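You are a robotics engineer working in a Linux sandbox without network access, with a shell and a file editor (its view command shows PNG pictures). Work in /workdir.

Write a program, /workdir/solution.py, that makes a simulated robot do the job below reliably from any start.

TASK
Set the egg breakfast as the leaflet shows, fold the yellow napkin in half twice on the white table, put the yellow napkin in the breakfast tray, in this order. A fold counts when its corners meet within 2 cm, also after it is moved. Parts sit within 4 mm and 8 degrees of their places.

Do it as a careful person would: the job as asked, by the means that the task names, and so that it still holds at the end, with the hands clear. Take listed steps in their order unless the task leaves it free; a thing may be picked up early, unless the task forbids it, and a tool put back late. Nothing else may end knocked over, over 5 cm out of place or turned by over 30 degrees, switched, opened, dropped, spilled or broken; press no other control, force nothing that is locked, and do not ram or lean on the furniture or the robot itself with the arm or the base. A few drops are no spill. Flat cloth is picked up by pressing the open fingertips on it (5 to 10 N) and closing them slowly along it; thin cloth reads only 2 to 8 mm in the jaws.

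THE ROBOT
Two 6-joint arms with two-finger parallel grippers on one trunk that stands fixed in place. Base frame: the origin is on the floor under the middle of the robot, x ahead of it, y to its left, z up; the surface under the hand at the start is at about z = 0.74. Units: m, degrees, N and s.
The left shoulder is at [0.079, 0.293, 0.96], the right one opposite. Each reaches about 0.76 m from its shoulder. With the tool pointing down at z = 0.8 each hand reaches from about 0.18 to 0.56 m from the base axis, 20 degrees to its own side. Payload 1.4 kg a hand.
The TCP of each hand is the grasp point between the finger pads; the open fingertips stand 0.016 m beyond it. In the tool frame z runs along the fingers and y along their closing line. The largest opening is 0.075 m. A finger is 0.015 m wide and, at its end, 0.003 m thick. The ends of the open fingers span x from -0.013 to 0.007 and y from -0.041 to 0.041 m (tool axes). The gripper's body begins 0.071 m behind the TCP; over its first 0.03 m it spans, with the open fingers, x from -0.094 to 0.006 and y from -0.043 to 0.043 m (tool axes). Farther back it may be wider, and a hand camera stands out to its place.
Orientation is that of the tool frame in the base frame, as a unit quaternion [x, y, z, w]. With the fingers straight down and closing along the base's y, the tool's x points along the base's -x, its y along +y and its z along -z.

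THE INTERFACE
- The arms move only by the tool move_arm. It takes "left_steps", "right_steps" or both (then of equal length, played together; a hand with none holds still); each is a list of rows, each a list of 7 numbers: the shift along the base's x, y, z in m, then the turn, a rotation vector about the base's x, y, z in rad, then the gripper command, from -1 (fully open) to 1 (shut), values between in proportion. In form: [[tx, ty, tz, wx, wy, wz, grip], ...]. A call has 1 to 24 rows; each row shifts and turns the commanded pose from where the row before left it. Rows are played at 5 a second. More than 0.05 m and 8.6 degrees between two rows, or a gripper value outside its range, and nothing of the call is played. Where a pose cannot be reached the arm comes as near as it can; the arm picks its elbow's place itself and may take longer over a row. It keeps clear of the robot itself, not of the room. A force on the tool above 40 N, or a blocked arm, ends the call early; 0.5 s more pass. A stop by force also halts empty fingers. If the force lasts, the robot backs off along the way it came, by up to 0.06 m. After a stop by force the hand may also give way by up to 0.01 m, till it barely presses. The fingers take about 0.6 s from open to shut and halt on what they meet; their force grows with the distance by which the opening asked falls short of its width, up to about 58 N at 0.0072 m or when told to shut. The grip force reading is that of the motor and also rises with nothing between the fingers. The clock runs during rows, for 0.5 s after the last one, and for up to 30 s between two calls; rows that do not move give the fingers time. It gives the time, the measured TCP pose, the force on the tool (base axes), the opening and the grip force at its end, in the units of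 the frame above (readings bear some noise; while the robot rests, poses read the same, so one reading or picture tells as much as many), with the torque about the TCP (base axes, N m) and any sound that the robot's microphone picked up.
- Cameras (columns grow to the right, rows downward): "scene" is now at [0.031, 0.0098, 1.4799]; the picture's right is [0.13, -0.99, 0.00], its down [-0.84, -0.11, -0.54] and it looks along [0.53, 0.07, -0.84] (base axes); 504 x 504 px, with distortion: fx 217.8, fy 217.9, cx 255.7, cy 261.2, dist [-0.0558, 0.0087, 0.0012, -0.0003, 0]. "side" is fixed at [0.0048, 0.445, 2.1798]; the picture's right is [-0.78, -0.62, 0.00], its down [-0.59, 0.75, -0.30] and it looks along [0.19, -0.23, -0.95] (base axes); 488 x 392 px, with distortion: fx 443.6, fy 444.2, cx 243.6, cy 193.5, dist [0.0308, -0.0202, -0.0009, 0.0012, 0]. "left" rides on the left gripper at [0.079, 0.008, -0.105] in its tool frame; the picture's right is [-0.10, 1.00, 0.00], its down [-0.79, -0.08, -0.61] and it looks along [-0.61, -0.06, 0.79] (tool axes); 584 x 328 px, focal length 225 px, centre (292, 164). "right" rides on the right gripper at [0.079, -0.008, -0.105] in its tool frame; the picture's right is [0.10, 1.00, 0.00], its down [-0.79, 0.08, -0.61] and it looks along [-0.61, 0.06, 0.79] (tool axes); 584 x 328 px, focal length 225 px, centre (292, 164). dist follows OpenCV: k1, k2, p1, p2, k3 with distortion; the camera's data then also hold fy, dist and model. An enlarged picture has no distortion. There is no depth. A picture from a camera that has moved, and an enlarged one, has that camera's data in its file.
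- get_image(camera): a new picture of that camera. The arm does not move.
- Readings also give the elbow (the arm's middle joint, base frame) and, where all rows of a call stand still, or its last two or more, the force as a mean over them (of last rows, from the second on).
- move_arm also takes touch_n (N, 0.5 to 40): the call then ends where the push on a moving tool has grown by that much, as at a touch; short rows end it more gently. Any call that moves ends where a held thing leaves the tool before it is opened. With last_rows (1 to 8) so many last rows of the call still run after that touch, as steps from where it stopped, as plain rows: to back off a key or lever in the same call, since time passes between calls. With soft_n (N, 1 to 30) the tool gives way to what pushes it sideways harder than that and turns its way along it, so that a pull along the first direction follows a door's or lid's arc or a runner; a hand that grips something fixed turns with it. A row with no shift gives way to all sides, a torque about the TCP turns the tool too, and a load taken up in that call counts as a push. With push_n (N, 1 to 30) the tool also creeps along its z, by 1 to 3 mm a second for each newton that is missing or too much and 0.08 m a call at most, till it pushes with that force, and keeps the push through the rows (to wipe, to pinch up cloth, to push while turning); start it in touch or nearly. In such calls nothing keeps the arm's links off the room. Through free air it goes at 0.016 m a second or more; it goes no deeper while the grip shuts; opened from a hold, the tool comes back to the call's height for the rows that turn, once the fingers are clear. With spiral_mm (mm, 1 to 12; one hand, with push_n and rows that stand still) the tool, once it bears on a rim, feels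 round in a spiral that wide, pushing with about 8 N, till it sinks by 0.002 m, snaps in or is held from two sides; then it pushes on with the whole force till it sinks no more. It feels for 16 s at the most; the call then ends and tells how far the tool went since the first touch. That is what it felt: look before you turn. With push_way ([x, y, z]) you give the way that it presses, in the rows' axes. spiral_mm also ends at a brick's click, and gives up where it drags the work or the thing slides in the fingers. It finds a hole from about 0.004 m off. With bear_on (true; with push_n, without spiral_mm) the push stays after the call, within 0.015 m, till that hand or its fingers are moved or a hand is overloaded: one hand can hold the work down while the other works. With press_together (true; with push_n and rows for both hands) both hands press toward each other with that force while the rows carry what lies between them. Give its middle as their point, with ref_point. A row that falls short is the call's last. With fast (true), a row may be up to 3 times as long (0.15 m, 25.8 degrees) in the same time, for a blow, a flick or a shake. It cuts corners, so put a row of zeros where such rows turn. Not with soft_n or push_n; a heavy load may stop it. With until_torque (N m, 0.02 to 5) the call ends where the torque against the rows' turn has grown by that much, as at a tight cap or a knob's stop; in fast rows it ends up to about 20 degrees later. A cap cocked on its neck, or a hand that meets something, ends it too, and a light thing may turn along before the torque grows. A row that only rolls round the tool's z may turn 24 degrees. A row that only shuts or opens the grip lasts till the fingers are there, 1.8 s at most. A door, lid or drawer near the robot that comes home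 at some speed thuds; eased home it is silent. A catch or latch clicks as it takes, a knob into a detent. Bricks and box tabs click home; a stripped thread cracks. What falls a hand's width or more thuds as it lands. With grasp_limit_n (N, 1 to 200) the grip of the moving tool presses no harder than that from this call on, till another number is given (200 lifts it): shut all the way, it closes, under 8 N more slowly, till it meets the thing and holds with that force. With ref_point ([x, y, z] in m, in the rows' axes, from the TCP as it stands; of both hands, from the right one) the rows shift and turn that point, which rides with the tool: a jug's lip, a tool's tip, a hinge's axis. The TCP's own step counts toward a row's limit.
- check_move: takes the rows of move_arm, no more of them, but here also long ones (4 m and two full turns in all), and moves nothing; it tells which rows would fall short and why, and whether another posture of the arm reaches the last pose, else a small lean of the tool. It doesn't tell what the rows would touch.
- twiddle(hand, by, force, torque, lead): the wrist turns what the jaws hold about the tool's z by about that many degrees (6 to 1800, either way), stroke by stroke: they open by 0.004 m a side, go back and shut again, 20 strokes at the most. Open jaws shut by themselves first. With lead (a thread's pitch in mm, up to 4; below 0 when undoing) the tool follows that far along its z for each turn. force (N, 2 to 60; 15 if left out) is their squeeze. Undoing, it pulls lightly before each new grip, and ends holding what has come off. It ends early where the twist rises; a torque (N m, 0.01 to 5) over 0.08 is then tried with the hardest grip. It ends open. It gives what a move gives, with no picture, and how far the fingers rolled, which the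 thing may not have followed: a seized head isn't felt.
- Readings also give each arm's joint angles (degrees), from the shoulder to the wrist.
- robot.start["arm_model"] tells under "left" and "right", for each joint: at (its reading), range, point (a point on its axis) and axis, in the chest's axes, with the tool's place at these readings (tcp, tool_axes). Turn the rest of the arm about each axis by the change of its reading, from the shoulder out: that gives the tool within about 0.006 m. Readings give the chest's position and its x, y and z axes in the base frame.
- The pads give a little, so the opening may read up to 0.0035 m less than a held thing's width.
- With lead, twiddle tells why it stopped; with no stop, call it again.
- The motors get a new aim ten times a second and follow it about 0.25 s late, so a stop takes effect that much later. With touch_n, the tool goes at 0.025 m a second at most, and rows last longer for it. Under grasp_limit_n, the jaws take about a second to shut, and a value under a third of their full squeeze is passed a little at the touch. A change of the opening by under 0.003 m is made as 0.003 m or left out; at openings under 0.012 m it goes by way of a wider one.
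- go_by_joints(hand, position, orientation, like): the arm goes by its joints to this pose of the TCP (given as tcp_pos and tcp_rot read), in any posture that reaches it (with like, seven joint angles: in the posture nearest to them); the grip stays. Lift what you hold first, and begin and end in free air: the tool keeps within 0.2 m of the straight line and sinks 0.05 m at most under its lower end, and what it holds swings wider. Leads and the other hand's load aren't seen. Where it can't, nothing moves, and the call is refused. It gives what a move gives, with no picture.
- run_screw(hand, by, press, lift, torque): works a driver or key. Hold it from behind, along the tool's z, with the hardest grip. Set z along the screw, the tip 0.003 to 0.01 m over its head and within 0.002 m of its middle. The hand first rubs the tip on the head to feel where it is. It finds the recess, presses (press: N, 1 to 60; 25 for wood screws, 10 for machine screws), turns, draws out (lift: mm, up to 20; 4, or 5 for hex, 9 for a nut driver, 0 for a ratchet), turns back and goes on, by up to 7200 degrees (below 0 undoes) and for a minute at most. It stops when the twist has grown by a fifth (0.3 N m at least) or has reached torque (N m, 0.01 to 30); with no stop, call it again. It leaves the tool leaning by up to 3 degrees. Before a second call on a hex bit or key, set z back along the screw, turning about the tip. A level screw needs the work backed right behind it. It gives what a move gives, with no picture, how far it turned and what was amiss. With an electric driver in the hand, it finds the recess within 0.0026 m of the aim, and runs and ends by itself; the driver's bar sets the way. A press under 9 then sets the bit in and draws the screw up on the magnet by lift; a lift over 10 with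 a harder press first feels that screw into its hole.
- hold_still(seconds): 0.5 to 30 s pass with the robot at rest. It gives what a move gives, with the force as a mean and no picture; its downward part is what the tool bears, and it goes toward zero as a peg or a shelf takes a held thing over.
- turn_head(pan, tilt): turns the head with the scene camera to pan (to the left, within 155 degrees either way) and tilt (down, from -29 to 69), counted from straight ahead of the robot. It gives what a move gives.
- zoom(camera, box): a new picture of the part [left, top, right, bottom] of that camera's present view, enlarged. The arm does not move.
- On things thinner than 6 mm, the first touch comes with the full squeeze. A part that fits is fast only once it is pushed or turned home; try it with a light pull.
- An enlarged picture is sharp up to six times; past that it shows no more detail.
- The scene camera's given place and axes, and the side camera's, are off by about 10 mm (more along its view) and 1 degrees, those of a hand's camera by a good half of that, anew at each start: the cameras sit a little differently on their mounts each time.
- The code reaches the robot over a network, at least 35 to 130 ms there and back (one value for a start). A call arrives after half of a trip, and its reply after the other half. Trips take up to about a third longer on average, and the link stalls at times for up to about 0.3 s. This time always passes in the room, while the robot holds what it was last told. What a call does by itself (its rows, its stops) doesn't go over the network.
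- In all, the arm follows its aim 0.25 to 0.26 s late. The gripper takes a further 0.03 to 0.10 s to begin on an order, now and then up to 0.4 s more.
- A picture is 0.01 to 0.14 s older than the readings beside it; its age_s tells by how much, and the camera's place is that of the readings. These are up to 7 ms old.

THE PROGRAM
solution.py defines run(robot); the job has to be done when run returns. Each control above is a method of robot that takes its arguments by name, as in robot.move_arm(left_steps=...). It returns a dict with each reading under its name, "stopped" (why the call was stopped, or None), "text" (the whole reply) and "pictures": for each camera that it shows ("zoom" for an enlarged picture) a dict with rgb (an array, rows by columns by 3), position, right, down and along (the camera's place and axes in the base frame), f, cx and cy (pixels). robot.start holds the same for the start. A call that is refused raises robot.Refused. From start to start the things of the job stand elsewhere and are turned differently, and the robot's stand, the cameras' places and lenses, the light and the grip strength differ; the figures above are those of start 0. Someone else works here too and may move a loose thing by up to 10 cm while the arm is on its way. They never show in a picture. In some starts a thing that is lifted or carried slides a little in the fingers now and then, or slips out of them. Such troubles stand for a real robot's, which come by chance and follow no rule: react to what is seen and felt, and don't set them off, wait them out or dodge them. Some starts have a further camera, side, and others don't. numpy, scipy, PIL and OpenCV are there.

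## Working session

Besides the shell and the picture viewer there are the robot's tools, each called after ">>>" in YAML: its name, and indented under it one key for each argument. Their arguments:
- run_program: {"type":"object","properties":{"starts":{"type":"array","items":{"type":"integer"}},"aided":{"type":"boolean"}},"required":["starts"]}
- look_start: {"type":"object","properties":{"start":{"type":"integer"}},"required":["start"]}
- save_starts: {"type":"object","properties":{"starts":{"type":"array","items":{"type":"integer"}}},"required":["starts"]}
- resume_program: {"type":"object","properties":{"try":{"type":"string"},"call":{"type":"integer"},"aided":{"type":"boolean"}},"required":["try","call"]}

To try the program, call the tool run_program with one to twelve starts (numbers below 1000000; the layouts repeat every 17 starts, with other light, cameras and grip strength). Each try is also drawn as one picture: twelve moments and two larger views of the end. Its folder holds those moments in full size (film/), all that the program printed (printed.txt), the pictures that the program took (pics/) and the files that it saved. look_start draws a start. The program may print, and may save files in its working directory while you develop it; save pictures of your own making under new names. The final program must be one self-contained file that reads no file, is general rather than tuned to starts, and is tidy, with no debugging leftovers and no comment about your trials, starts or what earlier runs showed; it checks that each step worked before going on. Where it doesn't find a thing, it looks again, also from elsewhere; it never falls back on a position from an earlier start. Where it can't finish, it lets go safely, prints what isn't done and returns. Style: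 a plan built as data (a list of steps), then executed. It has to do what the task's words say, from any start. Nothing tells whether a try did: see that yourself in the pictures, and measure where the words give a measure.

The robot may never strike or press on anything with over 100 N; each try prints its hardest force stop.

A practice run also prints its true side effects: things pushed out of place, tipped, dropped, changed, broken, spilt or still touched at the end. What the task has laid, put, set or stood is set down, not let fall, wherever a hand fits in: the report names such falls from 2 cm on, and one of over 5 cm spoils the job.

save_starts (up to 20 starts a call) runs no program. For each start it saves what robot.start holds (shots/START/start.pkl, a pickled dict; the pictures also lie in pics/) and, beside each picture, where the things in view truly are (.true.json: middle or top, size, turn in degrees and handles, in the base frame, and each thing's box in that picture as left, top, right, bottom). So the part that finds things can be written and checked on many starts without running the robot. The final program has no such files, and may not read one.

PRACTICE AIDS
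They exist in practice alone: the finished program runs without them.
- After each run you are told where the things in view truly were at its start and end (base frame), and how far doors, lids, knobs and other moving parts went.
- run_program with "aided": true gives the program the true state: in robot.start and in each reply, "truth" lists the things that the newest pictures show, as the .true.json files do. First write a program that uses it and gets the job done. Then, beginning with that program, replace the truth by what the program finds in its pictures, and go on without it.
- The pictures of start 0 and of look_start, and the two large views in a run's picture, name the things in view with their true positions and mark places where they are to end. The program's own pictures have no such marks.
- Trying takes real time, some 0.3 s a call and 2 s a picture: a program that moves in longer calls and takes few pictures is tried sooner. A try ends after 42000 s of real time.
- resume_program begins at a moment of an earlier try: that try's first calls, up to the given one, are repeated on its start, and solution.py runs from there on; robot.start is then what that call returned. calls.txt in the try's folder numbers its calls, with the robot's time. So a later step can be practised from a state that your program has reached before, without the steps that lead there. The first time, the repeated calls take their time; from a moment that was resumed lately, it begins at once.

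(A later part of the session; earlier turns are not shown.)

```bash
cd /workdir && cat src/p3*.py src/p5*.py src/p6*.py
```

```text
# ---------------------------------------------------------------- the shapes of the things

def facing(edges, eye, up=Z):
    """Turns edges of a face round if the camera sees that face from behind."""
    return edges if (eye - edges[0, :3]) @ up > 0 else backwards(edges)


def rectangle(x0, x1, y0, y1, z, step):
    corners = np.array([[x0, y0, z], [x1, y0, z], [x1, y1, z], [x0, y1, z]])
    return [segment(a, b, max(2, int(norm(b - a) / step))) for a, b in zip(corners, np.roll(corners, -1, 0))]


def held_at(point, R, spot):
    """The tool pose with rotation R that has a spot of the tool frame at a point."""
    return pose(point - R @ spot, R)


class Tray:
    """The breakfast tray: y runs towards its row of rings, and z from its underside."""
    HALF, HEIGHT, FLOOR, WALL = np.array([120, 172]) * MM, 22 * MM, 6 * MM, 8 * MM
    RING_Y, RING_TOP, RING_WALL, ROUND, SEAM = 133.8 * MM, 12 * MM, 4 * MM, 2 * MM, 6.6 * MM
    RINGS = [(-84 * MM, 19.7 * MM), (-27 * MM, 16.7 * MM), (27 * MM, 16.7 * MM), (84 * MM, 19.7 * MM)]
    FITTINGS = np.array([[0, 50, 0, 112, 56, 14], [19, 68, 0, 25, 90, 21], [0, 110, 0, 108, 158, 12]]) * MM
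    BLOCKS = np.array([[-111, 111, 49.5, 54.3], [17.6, 26, 68, 89], [-26, -17.6, 68, 89]]) * MM
    BED = np.array([0, -57, 6]) * MM

    def distances(self, points):
        """How far points lie from the tray's walls and fittings, and over its floor."""
        folded = np.c_[np.abs(points[:, 0]), points[:, 1:]]
        out = (np.abs(points[:, :2]) - self.HALF).max(1)
        wall = np.hypot(np.maximum(np.abs(out + self.WALL / 2) - self.WALL / 2, 0), np.maximum(points[:, 2] - self.HEIGHT, 0))
        fittings = outside(folded[:, None], self.FITTINGS[:, :3], self.FITTINGS[:, 3:]).min(1)
        return np.minimum(wall, fittings), np.where(out < 0, points[:, 2] - self.FLOOR, 1)

    def edges(self, eye, f):
        (w, l), outline = self.HALF, []
        for side in rectangle(-w, w, -l, l, 0, 6 * MM):
            out = unit(np.cross(side[0, 3:], Z))
            beyond = (eye - side[0, :3]) @ out
            if beyond < 0:
                grazed = unit((eye[2] - self.HEIGHT) * out - beyond * Z)
                side[:, :3] += self.HEIGHT * Z + self.ROUND * (grazed - out - Z)
            outline.append(side[1:-1])
        tops, feet = [], rectangle(-w + self.WALL, w - self.WALL, -l + self.WALL, l - self.WALL, self.SEAM, 3 * MM)
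        for x, radius in self.RINGS:
            centre = np.array([x, self.RING_Y, self.RING_TOP])
            tops += [circle(centre, radius + self.RING_WALL, 40), backwards(circle(centre, radius, 36))]
        for x0, x1, y0, y1 in self.BLOCKS:
            feet += map(backwards, rectangle(x0, x1, y0, y1, self.SEAM, 3 * MM))
        feet = np.vstack(feet)
        feet = feet[(np.cross(Z, unit(feet[:, 3:])) * unit(eye - feet[:, :3])).sum(1) > 0.2]
        inner = np.vstack(tops + [feet])
        rays = eye - inner[:, :3]
        at_rim = inner[:, :3] + rays * (self.HEIGHT - inner[:, 2:3]) / rays[:, 2:]
        in_sight = (np.abs(at_rim[:, :2]) < self.HALF - self.WALL - MM).all(1)
        resolved = f * self.RING_WALL * rays[:, 2] / (rays ** 2).sum(1) > 2.2
        return [(np.vstack(outline), wood_edge), (inner[in_sight & resolved], lit_edge)]


class Turned:
    """A body of revolution about z, given by the radii and heights (mm) of its profile from the foot up.

    It is gripped at the height `waist`.  `colour` tells which tints belong to its side between the
    heights `skin`, and `lines` are circles that show on it.
    """
    PAD = np.array([0, 0, 8]) * MM

    def __init__(self, profile, waist, detector, colour, skin, lines=()):
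        self.r, self.h = np.array(profile, float).T * MM
        self.radius, self.height, self.width = self.r.max(), self.h[-1], 2 * self.r.max()
        self.middle, self.waist = self.height / 2 * Z, waist * MM * Z
        self.detector, self.colour, self.skin, self.lines = detector, colour, np.linspace(*skin, 4) * MM, lines
        lengths = np.r_[0, np.cumsum(np.hypot(np.diff(self.r), np.diff(self.h)))]
        s = np.linspace(0, lengths[-1], 1 + int(lengths[-1] / (1.5 * MM)))
        r, h = np.interp(s, lengths, self.r), np.interp(s, lengths, self.h)
        self.side = np.c_[r[1:] + r[:-1], h[1:] + h[:-1]] / 2, unit(np.c_[np.diff(h), -np.diff(r)])
        self.surface = np.vstack([circle(h * Z, r, 16)[:, :3] for r, h in zip(np.r_[r[::3], r[-1]], np.r_[h[::3], h[-1]])])

    def core(self, eye):
        """Some points of the side that faces the eye."""
        return np.array([np.interp(h, self.h, self.r) * level(heading(eye) + a) + h * Z
                         for h in self.skin for a in (-0.6, 0, 0.6)])

    def stances(self):
        """The ways it may rest over the origin: upright, or lying with its top to any side."""
        lying = [rot(turn * Z) @ rot(np.pi / 2 * Y) for turn in np.arange(12) * np.pi / 6]
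        return [pose()] + [pose(self.radius * Z - R @ self.middle, R) for R in lying]

    def holds(self):
        """Poses of the tool that grips it, in its own frame, each with a cost."""
        tilts = np.array([0, 10, 20, 28, 35, 41, 46, 51, 56, 61, 75, 90, 105]) * DEG
        return [(held_at(self.waist, pointing(0, tilt), self.PAD), min(abs(tilt - 0.5) / 0.3, 2) ** 2) for tilt in tilts]

    def turns(self, T, placing):
        """The poses that are as good as T, each with a cost."""
        axis = T[:3, 2]
        R = rot(heading(axis) * Z) @ rot(np.arccos(np.clip(axis[2], -1, 1)) * Y)
        spins = np.arange(0, 360, 12 if axis[2] > 0.8 else 180) * DEG
        return [(pose(T[:3, 3], R @ rot(spin * Z)), 0) for spin in spins]

    def miss(self, T, goal):
        """The shift and the turn about the foot that take it from T to a pose as good as the goal."""
        return goal[:3, 3] - T[:3, 3], between(T[:3, 2], goal[:3, 2])

    def distance(self, points):
        """Roughly how far the points lie outside the body."""
        z = points[..., 2]
        out = np.hypot(points[..., 0], points[..., 1]) - np.interp(z, self.h, self.r)
        over = np.maximum(-z, z - self.height)
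        return np.where((out > 0) & (over > 0), np.hypot(out, over), np.maximum(out, over))

    def clear(self, edges, eye, steps):
        rays = unit(edges[:, :3] - eye)
        return self.distance(edges[:, None, :3] + steps[:, None] * rays[:, None]).min(1) > -0.12 * MM

    def outline(self, eye):
        (r, h), (nr, nh) = self.side[0].T, self.side[1].T
        cosine = (r - nh * (eye[2] - h) / np.maximum(nr, 1e-3)) / max(np.hypot(eye[0], eye[1]), 1e-6)
        r, h, nr, nh, cosine = (v[np.abs(cosine) < 1] for v in (r, h, nr, nh, cosine))
        found = [facing(circle(h * Z, r, 60), eye) for r, h in zip(self.r, self.h) if r > 0.45 * self.radius]
        for sign in (-1, 1):
            angle = heading(eye) + sign * np.arccos(cosine)
            out = np.c_[np.cos(angle), np.sin(angle), 0 * angle]
            points = out * r[:, None] + h[:, None] * Z
            found.append(np.c_[points, 1.5 * MM * unit(np.cross(eye - points, out * nr[:, None] + nh[:, None] * Z))])
        found = np.vstack(found)
        steps = np.array([0.7, 1.5, 3, 6, 10, 15, 21, 28, 36]) * MM
        return found[self.clear(found, eye, np.r_[-steps, steps])]

    def edges(self, eye, f):
        sets = [(self.outline(eye), self.detector)]
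        for r, h in self.lines:
            line = circle(h * MM * Z, r * MM, 48)
            sets.append((line[self.clear(line, eye, -np.array([1, 3, 8, 20]) * MM)], any_edge))
        return sets


class Egg(Turned):
    """In a cup it turns about the point BALL."""
    PAD, BALL = np.array([1, 0, 10]) * MM, 21.5 * MM * Z

    def __init__(self, detector, colour):
        a = np.linspace(-np.pi / 2, np.pi / 2, 61)
        r = np.cos(a) * (1 - 0.112 * np.sin(a) + 0.072 * np.sin(a) ** 3)
        super().__init__(np.c_[21.6 * r / r.max(), 29.05 * (1 + np.sin(a))], 26, detector, colour, (26, 52))

    def outline(self, eye):
        """Points spread evenly round the outline, found as the hull of the surface seen from the eye."""
        view = unit(eye - self.middle)
        across = unit(np.cross(view, Z + 1e-3 * X))
        angles = np.arange(64) * np.pi / 32
        ways = np.cos(angles)[:, None] * across + np.sin(angles)[:, None] * np.cross(view, across)
        normals = unit(ways + view * self.radius / norm(eye - self.middle))
        level = np.hypot(normals[:, 0], normals[:, 1])
        k = (level[:, None] * self.r + normals[:, 2:] * self.h).argmax(1)
        points = np.c_[unit(normals[:, :2]) * self.r[k, None], self.h[k]]
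        return np.c_[points, 2.3 * MM * unit(np.cross(eye - points, normals))]


class Spoon:
    """The egg spoon: x runs from its middle towards the bowl, and z from the handle's underside."""
    END, NECK, HALF, ROUND = -56.5 * MM, 24.4 * MM, np.array([0, 5.05, 2.15]) * MM, 1.5 * MM
    BOWL, BOWL_HALF = np.array([40.9, 0, 5.7]) * MM, np.array([15.6, 11.7, 1]) * MM
    width, radius, middle, waist = 10 * MM, 12 * MM, 2.5 * MM * Z, 2.5 * MM * Z

    def __init__(self, colour):
        self.colour = colour
        self.rim = circle(np.zeros(3), 1, 40) * np.tile(self.BOWL_HALF, 2) + np.r_[self.BOWL, 0, 0, 0]
        self.surface = np.vstack([self.rim[::4, :3]] + [box(x, x + 20 * MM, -5 * MM, 5 * MM, 0, 5 * MM)
                                                        for x in (self.END, -10 * MM)])

    def core(self, eye):
        return np.array([[x, 0, 5] for x in (-48, -32, -16, 0, 16, 34, 46)]) * MM

    def stances(self):
        return [pose(rotation=rot(turn * Z)) for turn in np.arange(72) * 5 * DEG]

    def holds(self):
        return [(held_at(self.waist, pointing(yaw, tilt * DEG), np.array([1, 0, depth]) * MM), (tilt / 25) ** 2 + cost)
                for yaw in (0, np.pi) for tilt in (-24, -12, 0, 12, 24) for depth, cost in ((11.5, 0), (14, 6))]

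    def turns(self, T, placing):
        """It may be set down rolled about its handle, as it then settles flat."""
        rolls = np.array([0, -12, 12, -22, 22, -31, 31, -38, 38] if placing else [0])
        return [(T @ nudge(np.r_[0, 0, 0, roll * DEG * X], self.waist), (roll / 15) ** 2) for roll in rolls]

    def miss(self, T, goal):
        return apply(goal, self.waist) - apply(T, self.waist), between(T[:3, 0], goal[:3, 0])

    def distance(self, points):
        return np.minimum(outside(points, [self.END, -self.HALF[1], 0], [self.NECK, self.HALF[1], 2 * self.HALF[2]]),
                          outside(points, self.BOWL * X - self.BOWL_HALF, self.BOWL + self.BOWL_HALF))

    def edges(self, eye, f):
        found = [self.rim[(self.rim[:, 0] > self.NECK + 5 * MM)]]
        for way in (X, -X):
            out = unit(np.cross(way, eye - self.middle))
            at = self.middle + np.sign(out) * (self.HALF - self.ROUND) * [0, 1, 1] + self.ROUND * out
            ends = [at + (self.END + 2 * MM) * X, at + (self.NECK - 2 * MM) * X]
            found.append(segment(*ends[::int(way[0])], 32))
        top = self.END * X + (self.middle + np.sign(eye[0] - self.END) * (self.HALF - 0.5 * MM) * Z)
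        found.append(segment(top + 3 * MM * Y, top - 3 * MM * Y, 4))
        return [(np.vstack(found), golden_edge)]


class Backdrop:
    """The leaning wall behind which the leaflet stands."""

    def distance(self, points):
        return 0.2 * points[..., 2] - points[..., 0]


class Sunk:
    """A shape of which only the part above a height can be seen."""

    def __init__(self, shape, depth):
        self.shape, self.depth = shape, depth
        self.middle, self.core, self.colour = shape.middle, shape.core, shape.colour

    def edges(self, eye, f):
        return [(edges[edges[:, 2] > self.depth], detector) for edges, detector in self.shape.edges(eye, f)]


TRAY = Tray()
CUP = Turned([(19.1, 0), (19.1, 6.5), (8.5, 10.5), (8.5, 15.8), (15.2, 21.4), (22.4, 31.3), (23.6, 40.5), (22.8, 41.5)],
             36, any_edge, is_blue, (14, 38), [(19.8, 41.5)])
SHAKER = [(15.9, 0), (16, 0.2), (16, 48.4), (12, 54.7)]
SALT, PEPPER = (Turned(SHAKER, 36, any_edge, colour, (10, 36), [(16, 42.2), (12, 54.7)]) for colour in (is_pale, is_dark))
BROWN_EGG, WHITE_EGG = Egg(any_edge, is_brown), Egg(any_edge, is_ivory)
SPOON = Spoon(is_golden)


class Fingers:
    """The outline of the fingers as the hand's own camera sees it, in the tool frame."""
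    BACK = np.array([[6, 2.66, 15.5], [5.4, 7.58, -9.8], [5.6, 22.03, -45]]) * MM
    HULL = np.array([[7, 0, 16], [7, 3, 16], [-5, 0, 16], [-13, 0, 8], [-42, 0, -20], [7, 7.6, -10]]) * MM
    ROOT = np.array([[7, 0, -10], [7, 7.6, -10], [-32, 0, -10], [7, 23, -45], [7, 25, -70], [7, -40, -70],
                     [-94, 0, -60], [-94, 23, -70], [-42, 0, -20]]) * MM

    def __init__(self, gap):
        self.gap = gap

    def both(self, points):
        return [(points + self.gap / 2 * Y) * [1, side, 1] for side in (-1, 1)]

    def edges(self, eye, f):
        found = []
        for side, (tip, knee, root) in zip((-1, 1), self.both(self.BACK)):
            end = np.array([6 * MM, side * (self.gap / 2 + 1.5 * MM), 16 * MM])
            edges = np.vstack([segment(root, knee, 18)[3:-1], segment(knee, tip, 10)[1:-1],
                               segment(end + side * 0.5 * MM * Y, end - side * 0.5 * MM * Y, 3)])
            found.append(edges if side > 0 else backwards(edges))
        return [(np.vstack(found), dark_edge)]


# ---------------------------------------------------------------- calibration

class Belief:
    """A Kalman filter over the tray's pose and the errors of the cameras' mounts and of the arms."""
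    SCENE, TRAY = slice(0, 6), slice(6, 9)
    JOINTS, MOUNT = {'left': slice(9, 24), 'right': slice(30, 45)}, {'left': slice(24, 30), 'right': slice(45, 51)}

    def __init__(self, body):
        self.body = body
        joints, sag = np.radians([0.8, 1, 1, 2, 2, 2]), np.radians([0.4, 0.6, 0.3])
        base, mount = np.r_[[4 * MM] * 3, [0.3 * DEG] * 3], np.r_[3 * MM, 3 * MM, 6 * MM, [0.35 * DEG] * 3]
        scene = np.r_[7 * MM, 7 * MM, 15 * MM, [0.8 * DEG] * 3]
        self.P = np.diag(np.r_[scene, np.zeros(3), np.tile(np.r_[joints, sag, base, mount], 2)] ** 2)
        self.x = np.zeros(len(self.P))

    @property
    def tray(self):
        return self.tray_at(self.x)

    def tray_at(self, x):
        east, north, turn = x[self.TRAY]
        return pose([east, north, TABLE], rot(turn * Z))

    def put_tray(self, T, shift=8 * MM, turn=3 * DEG):
        """Forgets where the tray was, and takes T as the new guess."""
        self.x[self.TRAY] = T[0, 3], T[1, 3], heading(T[:, 0])
        self.P[self.TRAY], self.P[:, self.TRAY] = 0, 0
        self.P[self.TRAY, self.TRAY] = np.diag([shift, shift, turn]) ** 2

    def loosen_tray(self):
        """Allows for the tray having been nudged."""
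        self.P[self.TRAY, self.TRAY] += np.diag([1 * MM, 1 * MM, 0.3 * DEG]) ** 2

    def mount(self, arm, x):
        return arm.mount @ nudge(x[self.MOUNT[arm.side]], np.zeros(3))

    def camera(self, arm, x):
        """The true pose of an arm's camera or, with no arm, of the scene camera."""
        if arm is None:
            return Picture.placed(self.body.lenses['scene']) @ nudge(x[self.SCENE], np.zeros(3))
        return arm.true(arm.q, x[self.JOINTS[arm.side]]) @ self.mount(arm, x)

    def look(self, arm=None, around=None):
        """A picture with its true pose: the whole view, or one enlarged to hold the points `around`."""
        name = arm.side if arm else 'scene'
        lens, camera = self.body.lenses[name], self.camera(arm, self.x)
        picture = self.body.picture(name, None if around is None else frame(lens, apply(inv(camera), around)))
        if arm:
            arm.q = arm.inverse(picture.pose @ inv(arm.mount))
        picture.pose = self.camera(arm, self.x)
        if arm:
            fingers = Fingers(arm.gap)
            for part in fingers.both(fingers.HULL) + fingers.both(fingers.ROOT):
                picture.block(apply(arm.pose, part), 4 * picture.f / lens['f'])
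        return picture

    def observe(self, pictures, shape, relative, slack, within, pivot=None, least=0.3):
        """Fits a shape whose pose in the camera's frame is relative(x), and learns from a good fit."""
        camera = pictures[0].pose
        T = camera @ relative(self.x)
        pivot = T[:3, 3] if pivot is None else pivot
        steps = 1e-5 * np.eye(len(self.x))
        H = np.array([motion(camera @ relative(self.x + step) @ inv(T), pivot) for step in steps]).T / 1e-5
        S = H @ self.P @ H.T + slack
        fit = Fit(shape, pictures, T, S, within, pivot)
        if fit.support < least or fit.count < 20 or fit.strain > 60:
            return None
        gain = self.P @ H.T @ np.linalg.inv(S)
        self.x += gain @ fit.x
        self.P -= gain @ (S - fit.covariance) @ gain.T
        for arm in self.body.arms:
            arm.errors = self.x[self.JOINTS[arm.side]].copy()
        return fit

    def see_tray(self, arm, pictures, within):
        """Learns from pictures of the tray, and corrects their poses by it."""
        slack = spread(1.2 * MM, 0.25 * DEG) if arm else spread(0.6 * MM, 0.15 * DEG)
        fit = self.observe(pictures, TRAY, lambda x: inv(self.camera(arm, x)) @ self.tray_at(x), slack, within)
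        if fit:
            for picture in pictures:
                picture.pose = self.tray @ inv(fit.pose) @ picture.pose
        return fit

    def see_fingers(self, arm, picture):
        """Learns from the fingers' outline how the hand's camera is mounted."""
        blocked, picture.blocked = picture.blocked, np.zeros_like(picture.blocked)
        fit = self.observe([picture], Fingers(arm.gap), lambda x: inv(self.mount(arm, x)),
                           spread(0.3 * MM, 0.1 * DEG), 8 * MM)
        picture.pose, picture.blocked = self.camera(arm, self.x), blocked
        return fit


def frame(lens, points):
    """The box of a camera's picture, in its own proportions, that holds points of the camera's frame."""
    size = np.array(lens['rgb'].shape[1::-1], float)
    pixels = points[:, :2] / np.maximum(points[:, 2:], 0.02) * lens['f'] + [lens['cx'], lens['cy']]
    low, high = np.clip(pixels.min(0), 0, size), np.clip(pixels.max(0), 0, size)
    half = size * max(((high - low) / size).max(), 1 / 6) / 2
    middle = np.clip((low + high) / 2, half, size - half)
    return np.r_[middle - half, middle + half]

# ---------------------------------------------------------------- finding things anywhere in a picture

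def tray_guess(picture):
    """The pose, but for a half turn, of the patch of wood that is most like the tray."""
    cell = 4 * MM
    xs, ys = np.arange(0.1, 0.9, cell), np.arange(-0.7, 0.7, cell)
    pixels = picture.project(lattice(xs[:, None] * X + (TABLE + 0.01) * Z, ys[:, None] * Y)).reshape(len(xs), -1, 2)
    wood = (is_wood(sample(picture.channels, pixels) - picture.white()) & picture.shows(pixels)).astype(np.float32)
    steps = np.arange(-60, 61)[:, None] * cell
    offsets, found = lattice(steps * X, steps * Y), []
    for turn in np.arange(0, np.pi, 4 * DEG):
        out = (np.abs(offsets @ rot(turn * Z))[:, :2] - TRAY.HALF).max(1).reshape(len(steps), -1)
        stencil = (out < 0) / (out < 0).sum() - (np.abs(out - 0.012) < 0.012) / (np.abs(out - 0.012) < 0.012).sum()
        _, score, _, (j, i) = cv2.minMaxLoc(cv2.filter2D(wood, -1, stencil, borderType=cv2.BORDER_CONSTANT))
        found.append((score, xs[i], ys[j], turn))
    score, x, y, turn = max(found)
    return pose([x, y, TABLE], rot(turn * Z)) if score > 0.4 else None


def colour_share(picture, white, shape, T, shifts=np.zeros((1, 3))):
    """How much of a shape's side has its colour, for each of some shifts."""
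    pixels = picture.project(apply(T, shape.core(apply(inv(T), picture.eye))) + shifts[:, None])
    shown = picture.shows(pixels)
    return (shape.colour(sample(picture.channels, pixels) - white) & shown).sum(1) / np.maximum(shown.sum(1), 5)


def resting_doubt(shape, T, shift=3 * MM):
    """How far from a stance a thing may rest."""
    return spread(shift, (np.array([0.8, 0.8, 4]) if T[2, 2] > 0.7 else 10) * DEG)


def scan(picture, white, shape, nearest):
    """Scored fits of a shape at its likeliest places on the table, from x = nearest on."""
    grain, tile = 3 * MM, 0.12
    steps = np.arange(-tile / 2, tile / 2, grain)[:, None]
    shifts = lattice(steps * X, steps * Y)
    busy = cv2.blur(np.minimum(any_edge(np.hypot(*picture.slopes(1))), 4), (21, 21))
    peaks = []
    for centre in lattice(np.arange(nearest + tile / 2, 0.8, tile)[:, None] * X, np.arange(-0.84, 0.5, tile)[:, None] * Y):
        centre = centre + (TABLE + 3 * MM) * Z
        pixels = picture.project(centre + shape.middle + shifts)[None]
        likely = picture.shows(pixels) & shape.colour(sample(picture.channels, pixels) - white)
        near = shifts[(likely & (sample(busy, pixels) > 0.08))[0]]
        for stance in shape.stances() if len(near) else ():
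            T = shifted(stance, centre)
            share = colour_share(picture, white, shape, T, near)
            left = near[share > 0.6]
            if len(left):
                score = match(picture, shape, T, left, grain, 6) * share[share > 0.6]
                for _ in range(2):
                    best = left[score.argmax()]
                    peaks.append((score.max() * (1 if T[2, 2] > 0.7 else 0.9), shifted(T, best)))
                    score[np.linalg.norm(left - best, axis=1) < 0.025] = 0
    found = []
    for score, T in sorted(peaks, key=lambda peak: -peak[0]):
        if len(found) < 6 and all(norm(apply(T, shape.middle) - apply(U, shape.middle)) > 0.025 for _, U in found):
            found.append((score, T))
    return [appraise(picture, white, shape, T, resting_doubt(shape, T)) for _, T in found]


def appraise(picture, white, shape, T, doubt):
    """Fits a shape near T, and scores the result by its outline and its colour."""
    fit = Fit(shape, [picture], T, doubt, 4 * MM, apply(T, shape.middle))
    outline = match(picture, shape, fit.pose, np.zeros((1, 3)), 1.5 * MM, 6)[0]
    fit.score = float(outline * colour_share(picture, white, shape, fit.pose)[0])
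    return fit
```

```bash
cd /workdir && cat src/p4*.py src/p7*.py
```

```text
# ---------------------------------------------------------------- the robot

OPEN = 75 * MM
TIP = 16 * MM * Z


class Arm:
    """One arm's kinematics and readings, and the aim that its soft joints need to reach a pose."""
    UPPER, FORE, WRIST, HAND = 0.264, np.array([0.245, 0, 0.06]), 0.074, np.array([0.044, 0, 0.1664])
    FLANGE = np.array([[0, 0, 1.0], [0, 1, 0], [-1, 0, 0]])
    LOW, HIGH = np.radians([[-140, -85, 24, -86, -86, -115], [140, 114, 165, 86, 86, 115]])
    FRICTION = np.radians([0.3, 0.85, 0.6, 0.5, 0.35, 0.4])
    STIFFNESS = np.array([80, 80, 80, 10, 10, 10])
    SHELL = MM * np.array([[-44, 0, -125, 38], [86, -8, -114, 17], [60, -8, -110, 8], [35, -8, -105, 8]] +
                          [[x, y, -91, 20] for x in (-12, -44, -76) for y in (-36, 0, 36)])
    FINGER = MM * np.array([[5, 1.5, 14, 2], [-3, 1.5, 14, 2], [4, 3, 3, 3.5], [-12, 3, 4, 3.5], [2, 4, -10, 5],
                            [-12, 4, -10, 5], [-26, 4, -10, 5], [-1, 8, -26, 8], [-22, 8, -26, 8], [-42, 7, -27, 7],
                            [-5, 12, -48, 12], [-32, 12, -48, 12], [-62, 11, -49, 11], [-80, 11, -62, 11]])
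    BACKLASH = np.radians([0.18, 0, 0, 0.05, 0.07, 0.1])

    def __init__(self, side, start):
        self.side, self.sign = side, 1 if side == 'left' else -1
        self.base = np.array(start['chest position']) + [0.06, 0.3 * self.sign, 0]
        self.errors = np.zeros(15)
        self.read(start)
        self.aim, self.goal, self.way, self.opening = self.forward(self.q), self.q, np.zeros(6), OPEN
        self.push, self.load = np.zeros(3), None
        self.lag = np.c_[np.zeros(6), self.FRICTION]
        self.doubt = np.array([np.diag([f, f / 4]) ** 2 for f in self.FRICTION])
        self.mount = inv(self.aim) @ Picture.placed(start['pictures'][side])

    def read(self, reply):
        turn = Rotation.from_quat(reply[self.side + '_tcp_rot']).as_matrix()
        self.q = self.inverse(pose(reply[self.side + '_tcp_pos'], turn))
        self.gap = reply[self.side + '_finger_gap']
        self.force = np.array(reply[self.side + '_wrist_force'])

    def links(self, q):
        """The places of the elbow, of the wrist's two joints and of its motor, and the tool's pose."""
        plane = rot(q[0] * Z)
        elbow = self.base + plane @ (0.02 * X + self.UPPER * rot(q[1] * Y) @ Z)
        knuckle = elbow + plane @ rot((q[1] + q[2] - np.pi / 2) * Y) @ self.FORE
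        hand = plane @ rot((q[1] + q[2] + q[3] - np.pi / 2) * Y)
        wrist = knuckle + self.WRIST * hand[:, 0]
        R = hand @ rot(q[4] * Z) @ rot(q[5] * X) @ self.FLANGE
        return elbow, knuckle, wrist, wrist + 0.065 * hand[:, 2], pose(wrist + R @ self.HAND, R)

    def forward(self, q):
        return self.links(q)[-1]

    def spheres(self, T, opening):
        """Centres and radii of spheres that make up the arm with its tool at T, the fingers last."""
        elbow, knuckle, wrist, motor, _ = self.links(self.inverse(T))
        shares = np.linspace(0, 1, 7)[:, None]
        crook = elbow + 0.3 * rot(0.5 * unit(np.cross(knuckle - elbow, elbow - self.base))) @ (knuckle - elbow)
        links = np.vstack([self.base + shares * (elbow - self.base), crook + shares * (knuckle - crook), wrist, motor])
        radii = np.array([60, 45, 40, 40, 40, 48, 55, 52, 46, 40, 40, 40, 42, 44, 42, 44]) * MM
        hand = np.vstack([self.SHELL * [1, -self.sign, 1, 1]] +
                         [(self.FINGER + [0, opening / 2, 0, 0]) * [1, side, 1, 1] for side in (-1, 1)])
        return np.vstack([links, apply(T, hand[:, :3])]), np.r_[radii, hand[:, 3]]

    def guard(self, T):
        """How far the arm stays from the room that the robot keeps free round its deck, mast and shoulder."""
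        centres, radii = self.spheres(T, OPEN)
        radii[[13, 17]] += 10 * MM
        radii[-2 * len(self.FINGER):] += 12 * MM
        centres, radii = centres[9:], radii[9:]
        deck = outside(centres, [-1, -0.427, 0.788], [0.16, 0.427, 0.848])
        mast = np.hypot(centres[:, 0] + 0.038, centres[:, 1]) - 0.02
        shoulder = np.linalg.norm(np.maximum(centres - self.base, [-1, -1, 0]), axis=1) - 0.056
        return float((np.min([deck, mast, shoulder], axis=0) - radii).min())

    def inverse(self, T):
        """The joint angles for a pose; beyond the arm's reach the elbow is under its limit."""
        wrist = apply(T, -self.HAND) - self.base
        swing = heading(wrist)
        M = rot(-swing * Z) @ T[:3, :3] @ self.FLANGE.T
        pitch = np.arctan2(-M[2, 0], M[0, 0])
        out = np.hypot(wrist[0], wrist[1]) - 0.02 - self.WRIST * np.cos(pitch)
        up = wrist[2] + self.WRIST * np.sin(pitch)
        fore = norm(self.FORE)
        cosine = (out ** 2 + up ** 2 - self.UPPER ** 2 - fore ** 2) / (2 * self.UPPER * fore)
        bend = np.arccos(max(cosine, -1)) if cosine < 1 else -np.sqrt(2 * cosine - 2)
        shoulder = np.arctan2(out, up) - np.arctan2(fore * np.sin(bend), self.UPPER + fore * np.cos(bend))
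        elbow = bend + np.arctan2(self.FORE[2], self.FORE[0])
        return np.array([swing, shoulder, elbow, wrap(pitch + np.pi / 2 - shoulder - elbow),
                         np.arcsin(np.clip(M[1, 0], -1, 1)), np.arctan2(-M[1, 2], M[1, 1])])

    def slip(self, q, errors):
        """How far the links stand from the motors' angles: by a fixed offset and by their weight."""
        upper, fore, hand = np.sin(q[1]), np.sin(q[1] + q[2] - 0.24), np.sin(q[1] + q[2] + q[3])
        return errors[:6] + np.r_[0, errors[6:9] * [upper + 0.6 * fore, fore + 0.4 * hand, hand], 0, 0]

    def true(self, q, errors):
        """Where the tool truly is at these motor angles, given the errors of the joints and the base."""
        return nudge(errors[9:], self.base) @ self.forward(q + self.slip(q, errors) - self.way * self.BACKLASH)

    @property
    def pose(self):
        return self.true(self.q, self.errors)

    @property
    def target(self):
        """The true pose that the tool was last sent to."""
        return self.true(self.goal, self.errors)

    def joints(self, T):
        """The motor angles that bring the tool truly to a pose."""
        q = self.inverse(inv(nudge(self.errors[9:], self.base)) @ T)
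        return q - self.slip(q - self.errors[:6], self.errors) + self.way * self.BACKLASH

    def margin(self, T):
        """How far the joints stay from their limits at a pose; below zero it is out of reach."""
        q = self.joints(T)
        return float(np.minimum(q - self.LOW, self.HIGH - q).min())

    def slack(self, T):
        """How much farther out than a pose the arm could reach."""
        q = self.joints(T)
        fore, offset = norm(self.FORE), np.arctan2(self.FORE[2], self.FORE[0])
        most, now = (np.sqrt(self.UPPER ** 2 + fore ** 2 + 2 * self.UPPER * fore * np.cos(elbow - offset))
                     for elbow in (self.LOW[2], q[2]))
        return most - now

    def line(self, T, speed=0.12, start=None):
        """Poses, one for each row, that ease along the straight line to T."""
        start = self.target if start is None else start
        step = motion(T @ inv(start), start[:3, 3])
        return [blend(start, T, s) for s in eased(max(norm(step[:3]), 0.25 * norm(step[3:])), speed)]

    def sweep(self, T, speed=0.18, rise=0.0, start=None):
        """Poses that ease to T by an even turn of all joints, with the shoulder raised on the way."""
        start = self.target if start is None else start
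        a, b = self.inverse(start), self.inverse(T)
        length = max(norm(T[:3, 3] - start[:3, 3]), np.abs((b - a) * [0.45, 0.4, 0.35, 0.25, 0.25, 0.25]).max())
        return [self.forward(a + s * (b - a) - rise * (1 - (2 * s - 1) ** 4) * np.eye(6)[1])
                for s in eased(length + 0.6 * rise, speed)]

    def aim_at(self, T, push=None):
        """The pose to command: each joint is aimed past its goal by as much as it trails."""
        push = self.push if push is None else push
        step = self.joints(T) - self.goal
        self.way = np.where(np.abs(step) > 0.04 * DEG, np.sign(step), self.way)
        self.goal = np.where(np.abs(step) > 0.04 * DEG, self.joints(T), self.goal)
        return self.forward(self.goal + self.lag[:, 0] + self.way * self.lag[:, 1] + self.give(self.goal, push))

    def give(self, q, push):
        """How far the joints give way when the fingertips exert a push."""
        if not push.any():
            return np.zeros(6)
        tips = np.array([apply(self.forward(q + step), TIP) for step in 1e-5 * np.eye(7, 6)])
        return (tips[:6] - tips[6]) / 1e-5 @ push / self.STIFFNESS

    def learn(self, before):
        """Updates the joints' lags after a free move from the angles `before`."""
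        trailing = self.inverse(self.aim) - self.q
        travel = norm(self.q - before)
        for j, way in enumerate(self.way):
            self.doubt[j] += np.diag([0.3, 0.15]) ** 2 * self.FRICTION[j] ** 2 * (0.05 + min(travel, 1))
            h = np.array([1, way])
            noise = 0.06 * DEG if way else self.FRICTION[j]
            gain = self.doubt[j] @ h / (h @ self.doubt[j] @ h + noise ** 2)
            self.lag[j] += gain * (trailing[j] - h @ self.lag[j])
            self.doubt[j] -= np.outer(gain, h @ self.doubt[j])
        self.lag[:, 1] = np.clip(self.lag[:, 1], 0.3 * self.FRICTION, 2.5 * self.FRICTION)

    def lose_track(self):
        """Guesses the command after the robot has changed it by itself."""
        self.goal = self.q
        self.aim = self.forward(self.q + self.way * self.lag[:, 1])
        self.lag[:, 0] = 0
        self.doubt[:, 0, 0] += (2 * self.FRICTION) ** 2


def eased(length, speed):
    """The shares of a way that are done after each row, with a soft start and end."""
    n = max(1, int(np.ceil(5 * length / speed + min(2.0, length / (3 * MM)) - 1)))
    rates = np.minimum(np.minimum(np.arange(n) + 1, n - np.arange(n)), 2.5)
    return np.cumsum(rates) / rates.sum()


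def grip_command(opening):
    return float(np.clip(1 - 2 * opening / OPEN, -1, 1))


class Body:
    """Both arms and the cameras."""

    def __init__(self, robot):
        self.robot = robot
        self.left, self.right = self.arms = [Arm(side, robot.start) for side in ('left', 'right')]
        self.lenses = dict(robot.start['pictures'])

    def call(self, control, **arguments):
        reply = getattr(self.robot, control)(**arguments)
        for arm in self.arms:
            arm.read(reply)
        return reply

    def play(self, aims, openings=None, **options):
        """Commands the aims, a list of poses for each arm, row by row.  Returns the last reply."""
        rows = {arm: [] for arm in aims}
        for k in range(max(map(len, aims.values()))):
            steps = {}
            for arm, path in aims.items():
                aim = path[min(k, len(path) - 1)]
                steps[arm], arm.aim = motion(aim @ inv(arm.aim), arm.aim[:3, 3]), aim
                if openings and arm in openings:
                    arm.opening = openings[arm][min(k, len(openings[arm]) - 1)]
            parts = 1 + int(max(max(norm(s[:3]) / 0.049, norm(s[3:]) / (8.4 * DEG)) for s in steps.values()))
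            for arm, step in steps.items():
                rows[arm] += [[*(step / parts).tolist(), grip_command(arm.opening)]] * parts
        count = len(next(iter(rows.values())))
        size = int(np.ceil(count / np.ceil(count / 24)))
        for k in range(0, count, size):
            reply = self.call('move_arm', **{arm.side + '_steps': r[k:k + size] for arm, r in rows.items()}, **options)
            short = "robot's body" in reply['text']
            if reply['stopped'] or short:
                break
        if reply['stopped'] or short:
            for arm in aims:
                arm.lose_track()
        if short:
            raise Trouble('an arm came too near the robot itself')
        return reply

    def move(self, paths, openings=None, rest=0, free=True, pushes=None, **options):
        """Takes the tools along true poses, with a push for each row if given.

        Only a move through free air teaches the joints' lags.
        """
        before = {arm: arm.q for arm in paths}
        for arm, path in paths.items():
            if arm.margin(path[-1]) < -1.5 * DEG:
                raise Trouble(f'the {arm.side} arm cannot reach there')
        aims = {arm: [arm.aim_at(T, None if pushes is None else pushes[min(k, len(pushes) - 1)])
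                      for k, T in enumerate(path + path[-1:] * rest)] for arm, path in paths.items()}
        reply = self.play(aims, openings, **options)
        if reply['stopped'] and free:
            raise Trouble('a move was stopped: ' + str(reply['stopped']))
        for arm in paths:
            if free:
                arm.learn(before[arm])
        return reply

    def settle(self, targets, within=0.6 * MM, tries=4):
        """Corrects the tools until they rest at their targets."""
        for _ in range(tries):
            off = {arm: T for arm, T in targets.items() if norm(arm.pose[:3, 3] - T[:3, 3]) > within}
            if not off:
                break
            for arm in off:
                arm.goal = arm.q
            self.move({arm: [T] for arm, T in off.items()}, rest=1)

    def adjust(self, arm, T, speed=0.05, **options):
        """Takes a tool from where it has come to rest to a pose nearby."""
        arm.goal = arm.q
        return self.move({arm: arm.line(T, speed)}, rest=1, **options)

    def grip(self, arm, opening, rows=1, **options):
        """Changes the opening evenly over so many rows."""
        openings = np.linspace(min(arm.opening, OPEN), opening, rows + 1)[1:]
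        return self.play({arm: [arm.aim] * rows}, {arm: openings}, **options)

    def picture(self, camera, box=None):
        """The camera's whole picture, or an enlarged part of it."""
        if box is None:
            return Picture(self.robot.get_image(camera=camera)['pictures'][camera])
        return Picture(self.robot.zoom(camera=camera, box=[int(round(v)) for v in box])['pictures']['zoom'])

    def turn_head(self, pan, tilt):
        self.call('turn_head', pan=pan, tilt=tilt)
        self.lenses['scene'] = self.robot.get_image(camera='scene')['pictures']['scene']

# ---------------------------------------------------------------- the work cell

SAFE = TABLE + 0.14


class Thing:
    """A shape at a pose."""

    def __init__(self, shape, T):
        self.shape, self.pose = shape, T

    @property
    def middle(self):
        return apply(self.pose, self.shape.middle)

    @property
    def surface(self):
        return apply(self.pose, self.shape.surface)

    def distance(self, points):
        return self.shape.distance(apply(inv(self.pose), points))


class Cell:
    """The robot together with what it knows of itself and of the tray."""

    def __init__(self, robot):
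        self.body = Body(robot)
        self.belief = Belief(self.body)
        self.backdrop, self.white = Thing(Backdrop(), None), None
        self.things = [self.backdrop]
        self.near, self.left = 0.0, 1.0

    def clearance(self, arm, T, opening, without=(), touching=False, loaded=True):
        """How far an arm with its tool at T stays from the table, the tray and the things.

        With `loaded`, what the hand holds counts too.  With `touching`, the fingers may touch the table and the tray's floor.
        """
        centres, radii = arm.spheres(T, opening)
        if arm.load and loaded:
            points = apply(T, arm.load.surface[::2])
            centres, radii = np.vstack([points, centres]), np.r_[np.zeros(len(points)), radii]
        wall, floor = TRAY.distances(apply(inv(self.belief.tray), centres))
        floor = np.minimum(floor, outside(centres, [self.near, -2, 0], [2, self.left, TABLE]))
        if touching:
            floor[-2 * len(arm.FINGER):] = 1
        gaps = [wall, floor] + [thing.distance(centres) for thing in self.things
                                if thing.pose is not None and thing not in without]
        return float((np.min(gaps, axis=0) - radii).min())

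    def apart(self, poses, opening=OPEN):
        """How far the arms stay from each other; one with no pose given stays where it is."""
        (a, ra), (b, rb) = (arm.spheres(poses[arm] if arm in poses else arm.target, opening) for arm in self.body.arms)
        return float((np.linalg.norm(a[:, None] - b, axis=2) - ra[:, None] - rb).min())

    def travel(self, targets, openings=None, speed=0.18):
        """Swings tools to their targets, as high as it takes to pass all else."""
        paths = {}
        for arm, T in targets.items():
            if arm.margin(T) < 0:
                raise Trouble(f'the {arm.side} arm cannot reach there')

            def room(P):
                return min(self.clearance(arm, P, OPEN), arm.guard(P), self.apart({arm: P}))

            wanted = min(30 * MM, room(arm.target) - MM, room(T) - MM)
            options = [arm.sweep(T, speed, rise * DEG) for rise in (0, 6, 13, 22, 35)]
            paths[arm] = max(options, key=lambda path: min(wanted, *map(room, path)))
        return self.body.move(paths, openings and {arm: [opening] for arm, opening in openings.items()}, rest=1)

    def park(self, *arms):
        """Swings arms to the sides, out of the scene camera's view of the table."""
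        rests = {arm: np.radians([72 * arm.sign, 14, 82, 80, 0, 0]) for arm in arms}
        away = {arm: arm.forward(q) for arm, q in rests.items() if np.abs(arm.q - q).max() > 10 * DEG}
        if away:
            self.travel(away, speed=0.22)

    def find_tray(self):
        """Finds the tray anywhere on the table, with the head turned if need be."""
        belief = self.belief
        for pan in (None, 0, -25, 25):
            if pan is not None:
                self.body.turn_head(pan, 57)
            whole = belief.look(None, box(0.22, 0.72, -0.6, 0.45))
            self.white, guess = whole.white(), tray_guess(whole)
            if guess is None:
                continue
            picture = self.tray_picture(guess)
            guess = Fit(TRAY, [picture], guess, spread(10 * MM, np.array([0.5, 0.5, 4]) * DEG), 12 * MM).pose
            both = [Fit(TRAY, [picture], guess @ pose(rotation=rot(turn * Z)), spread(2 * MM, DEG), 3 * MM)
                    for turn in (0, np.pi)]
            belief.put_tray(max(both, key=lambda fit: fit.support).pose, 20 * MM)
            if belief.see_tray(None, [picture], 8 * MM):
                self.backdrop.pose = pose(belief.tray[:3, 3] + (TRAY.HALF[1] + 5 * MM) * X)
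                return
        raise Trouble('the breakfast tray is not to be seen')

    def tray_picture(self, T):
        return self.belief.look(None, apply(T, box(-0.145, 0.145, -0.2, 0.2, 0, 0.02)))

    def tray_view(self, arm, turn, tilt, lean, distance):
        """A reachable pose, clear of the table, from which the hand's camera has the tray in view."""
        centre = self.belief.tray[:3, 3]
        outward = unit((centre - arm.base) * [1, 1, 0])
        R = pointing(heading(outward) + turn * DEG, tilt * DEG, lean * DEG)
        position = centre - R @ (arm.mount[:3, 3] + distance * unit([-0.35, 0, 1]))
        position[2] = max(position[2], SAFE)
        for back in np.arange(0, 0.4, 0.02):
            T = pose(position - back * outward, R)
            if arm.margin(T) > 4 * DEG:
                return T
        return None

    def calibrate(self, arm, views):
        body, belief, good = self.body, self.belief, 0
        for view in views:
            T = self.tray_view(arm, *view)
            if T is None:
                continue
            self.travel({arm: T})
            picture = belief.look(arm)
            belief.see_fingers(arm, picture)
            fit = belief.see_tray(arm, [picture], 40 * MM if good == 0 else 15 * MM)
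            good += fit is not None
        return good
```

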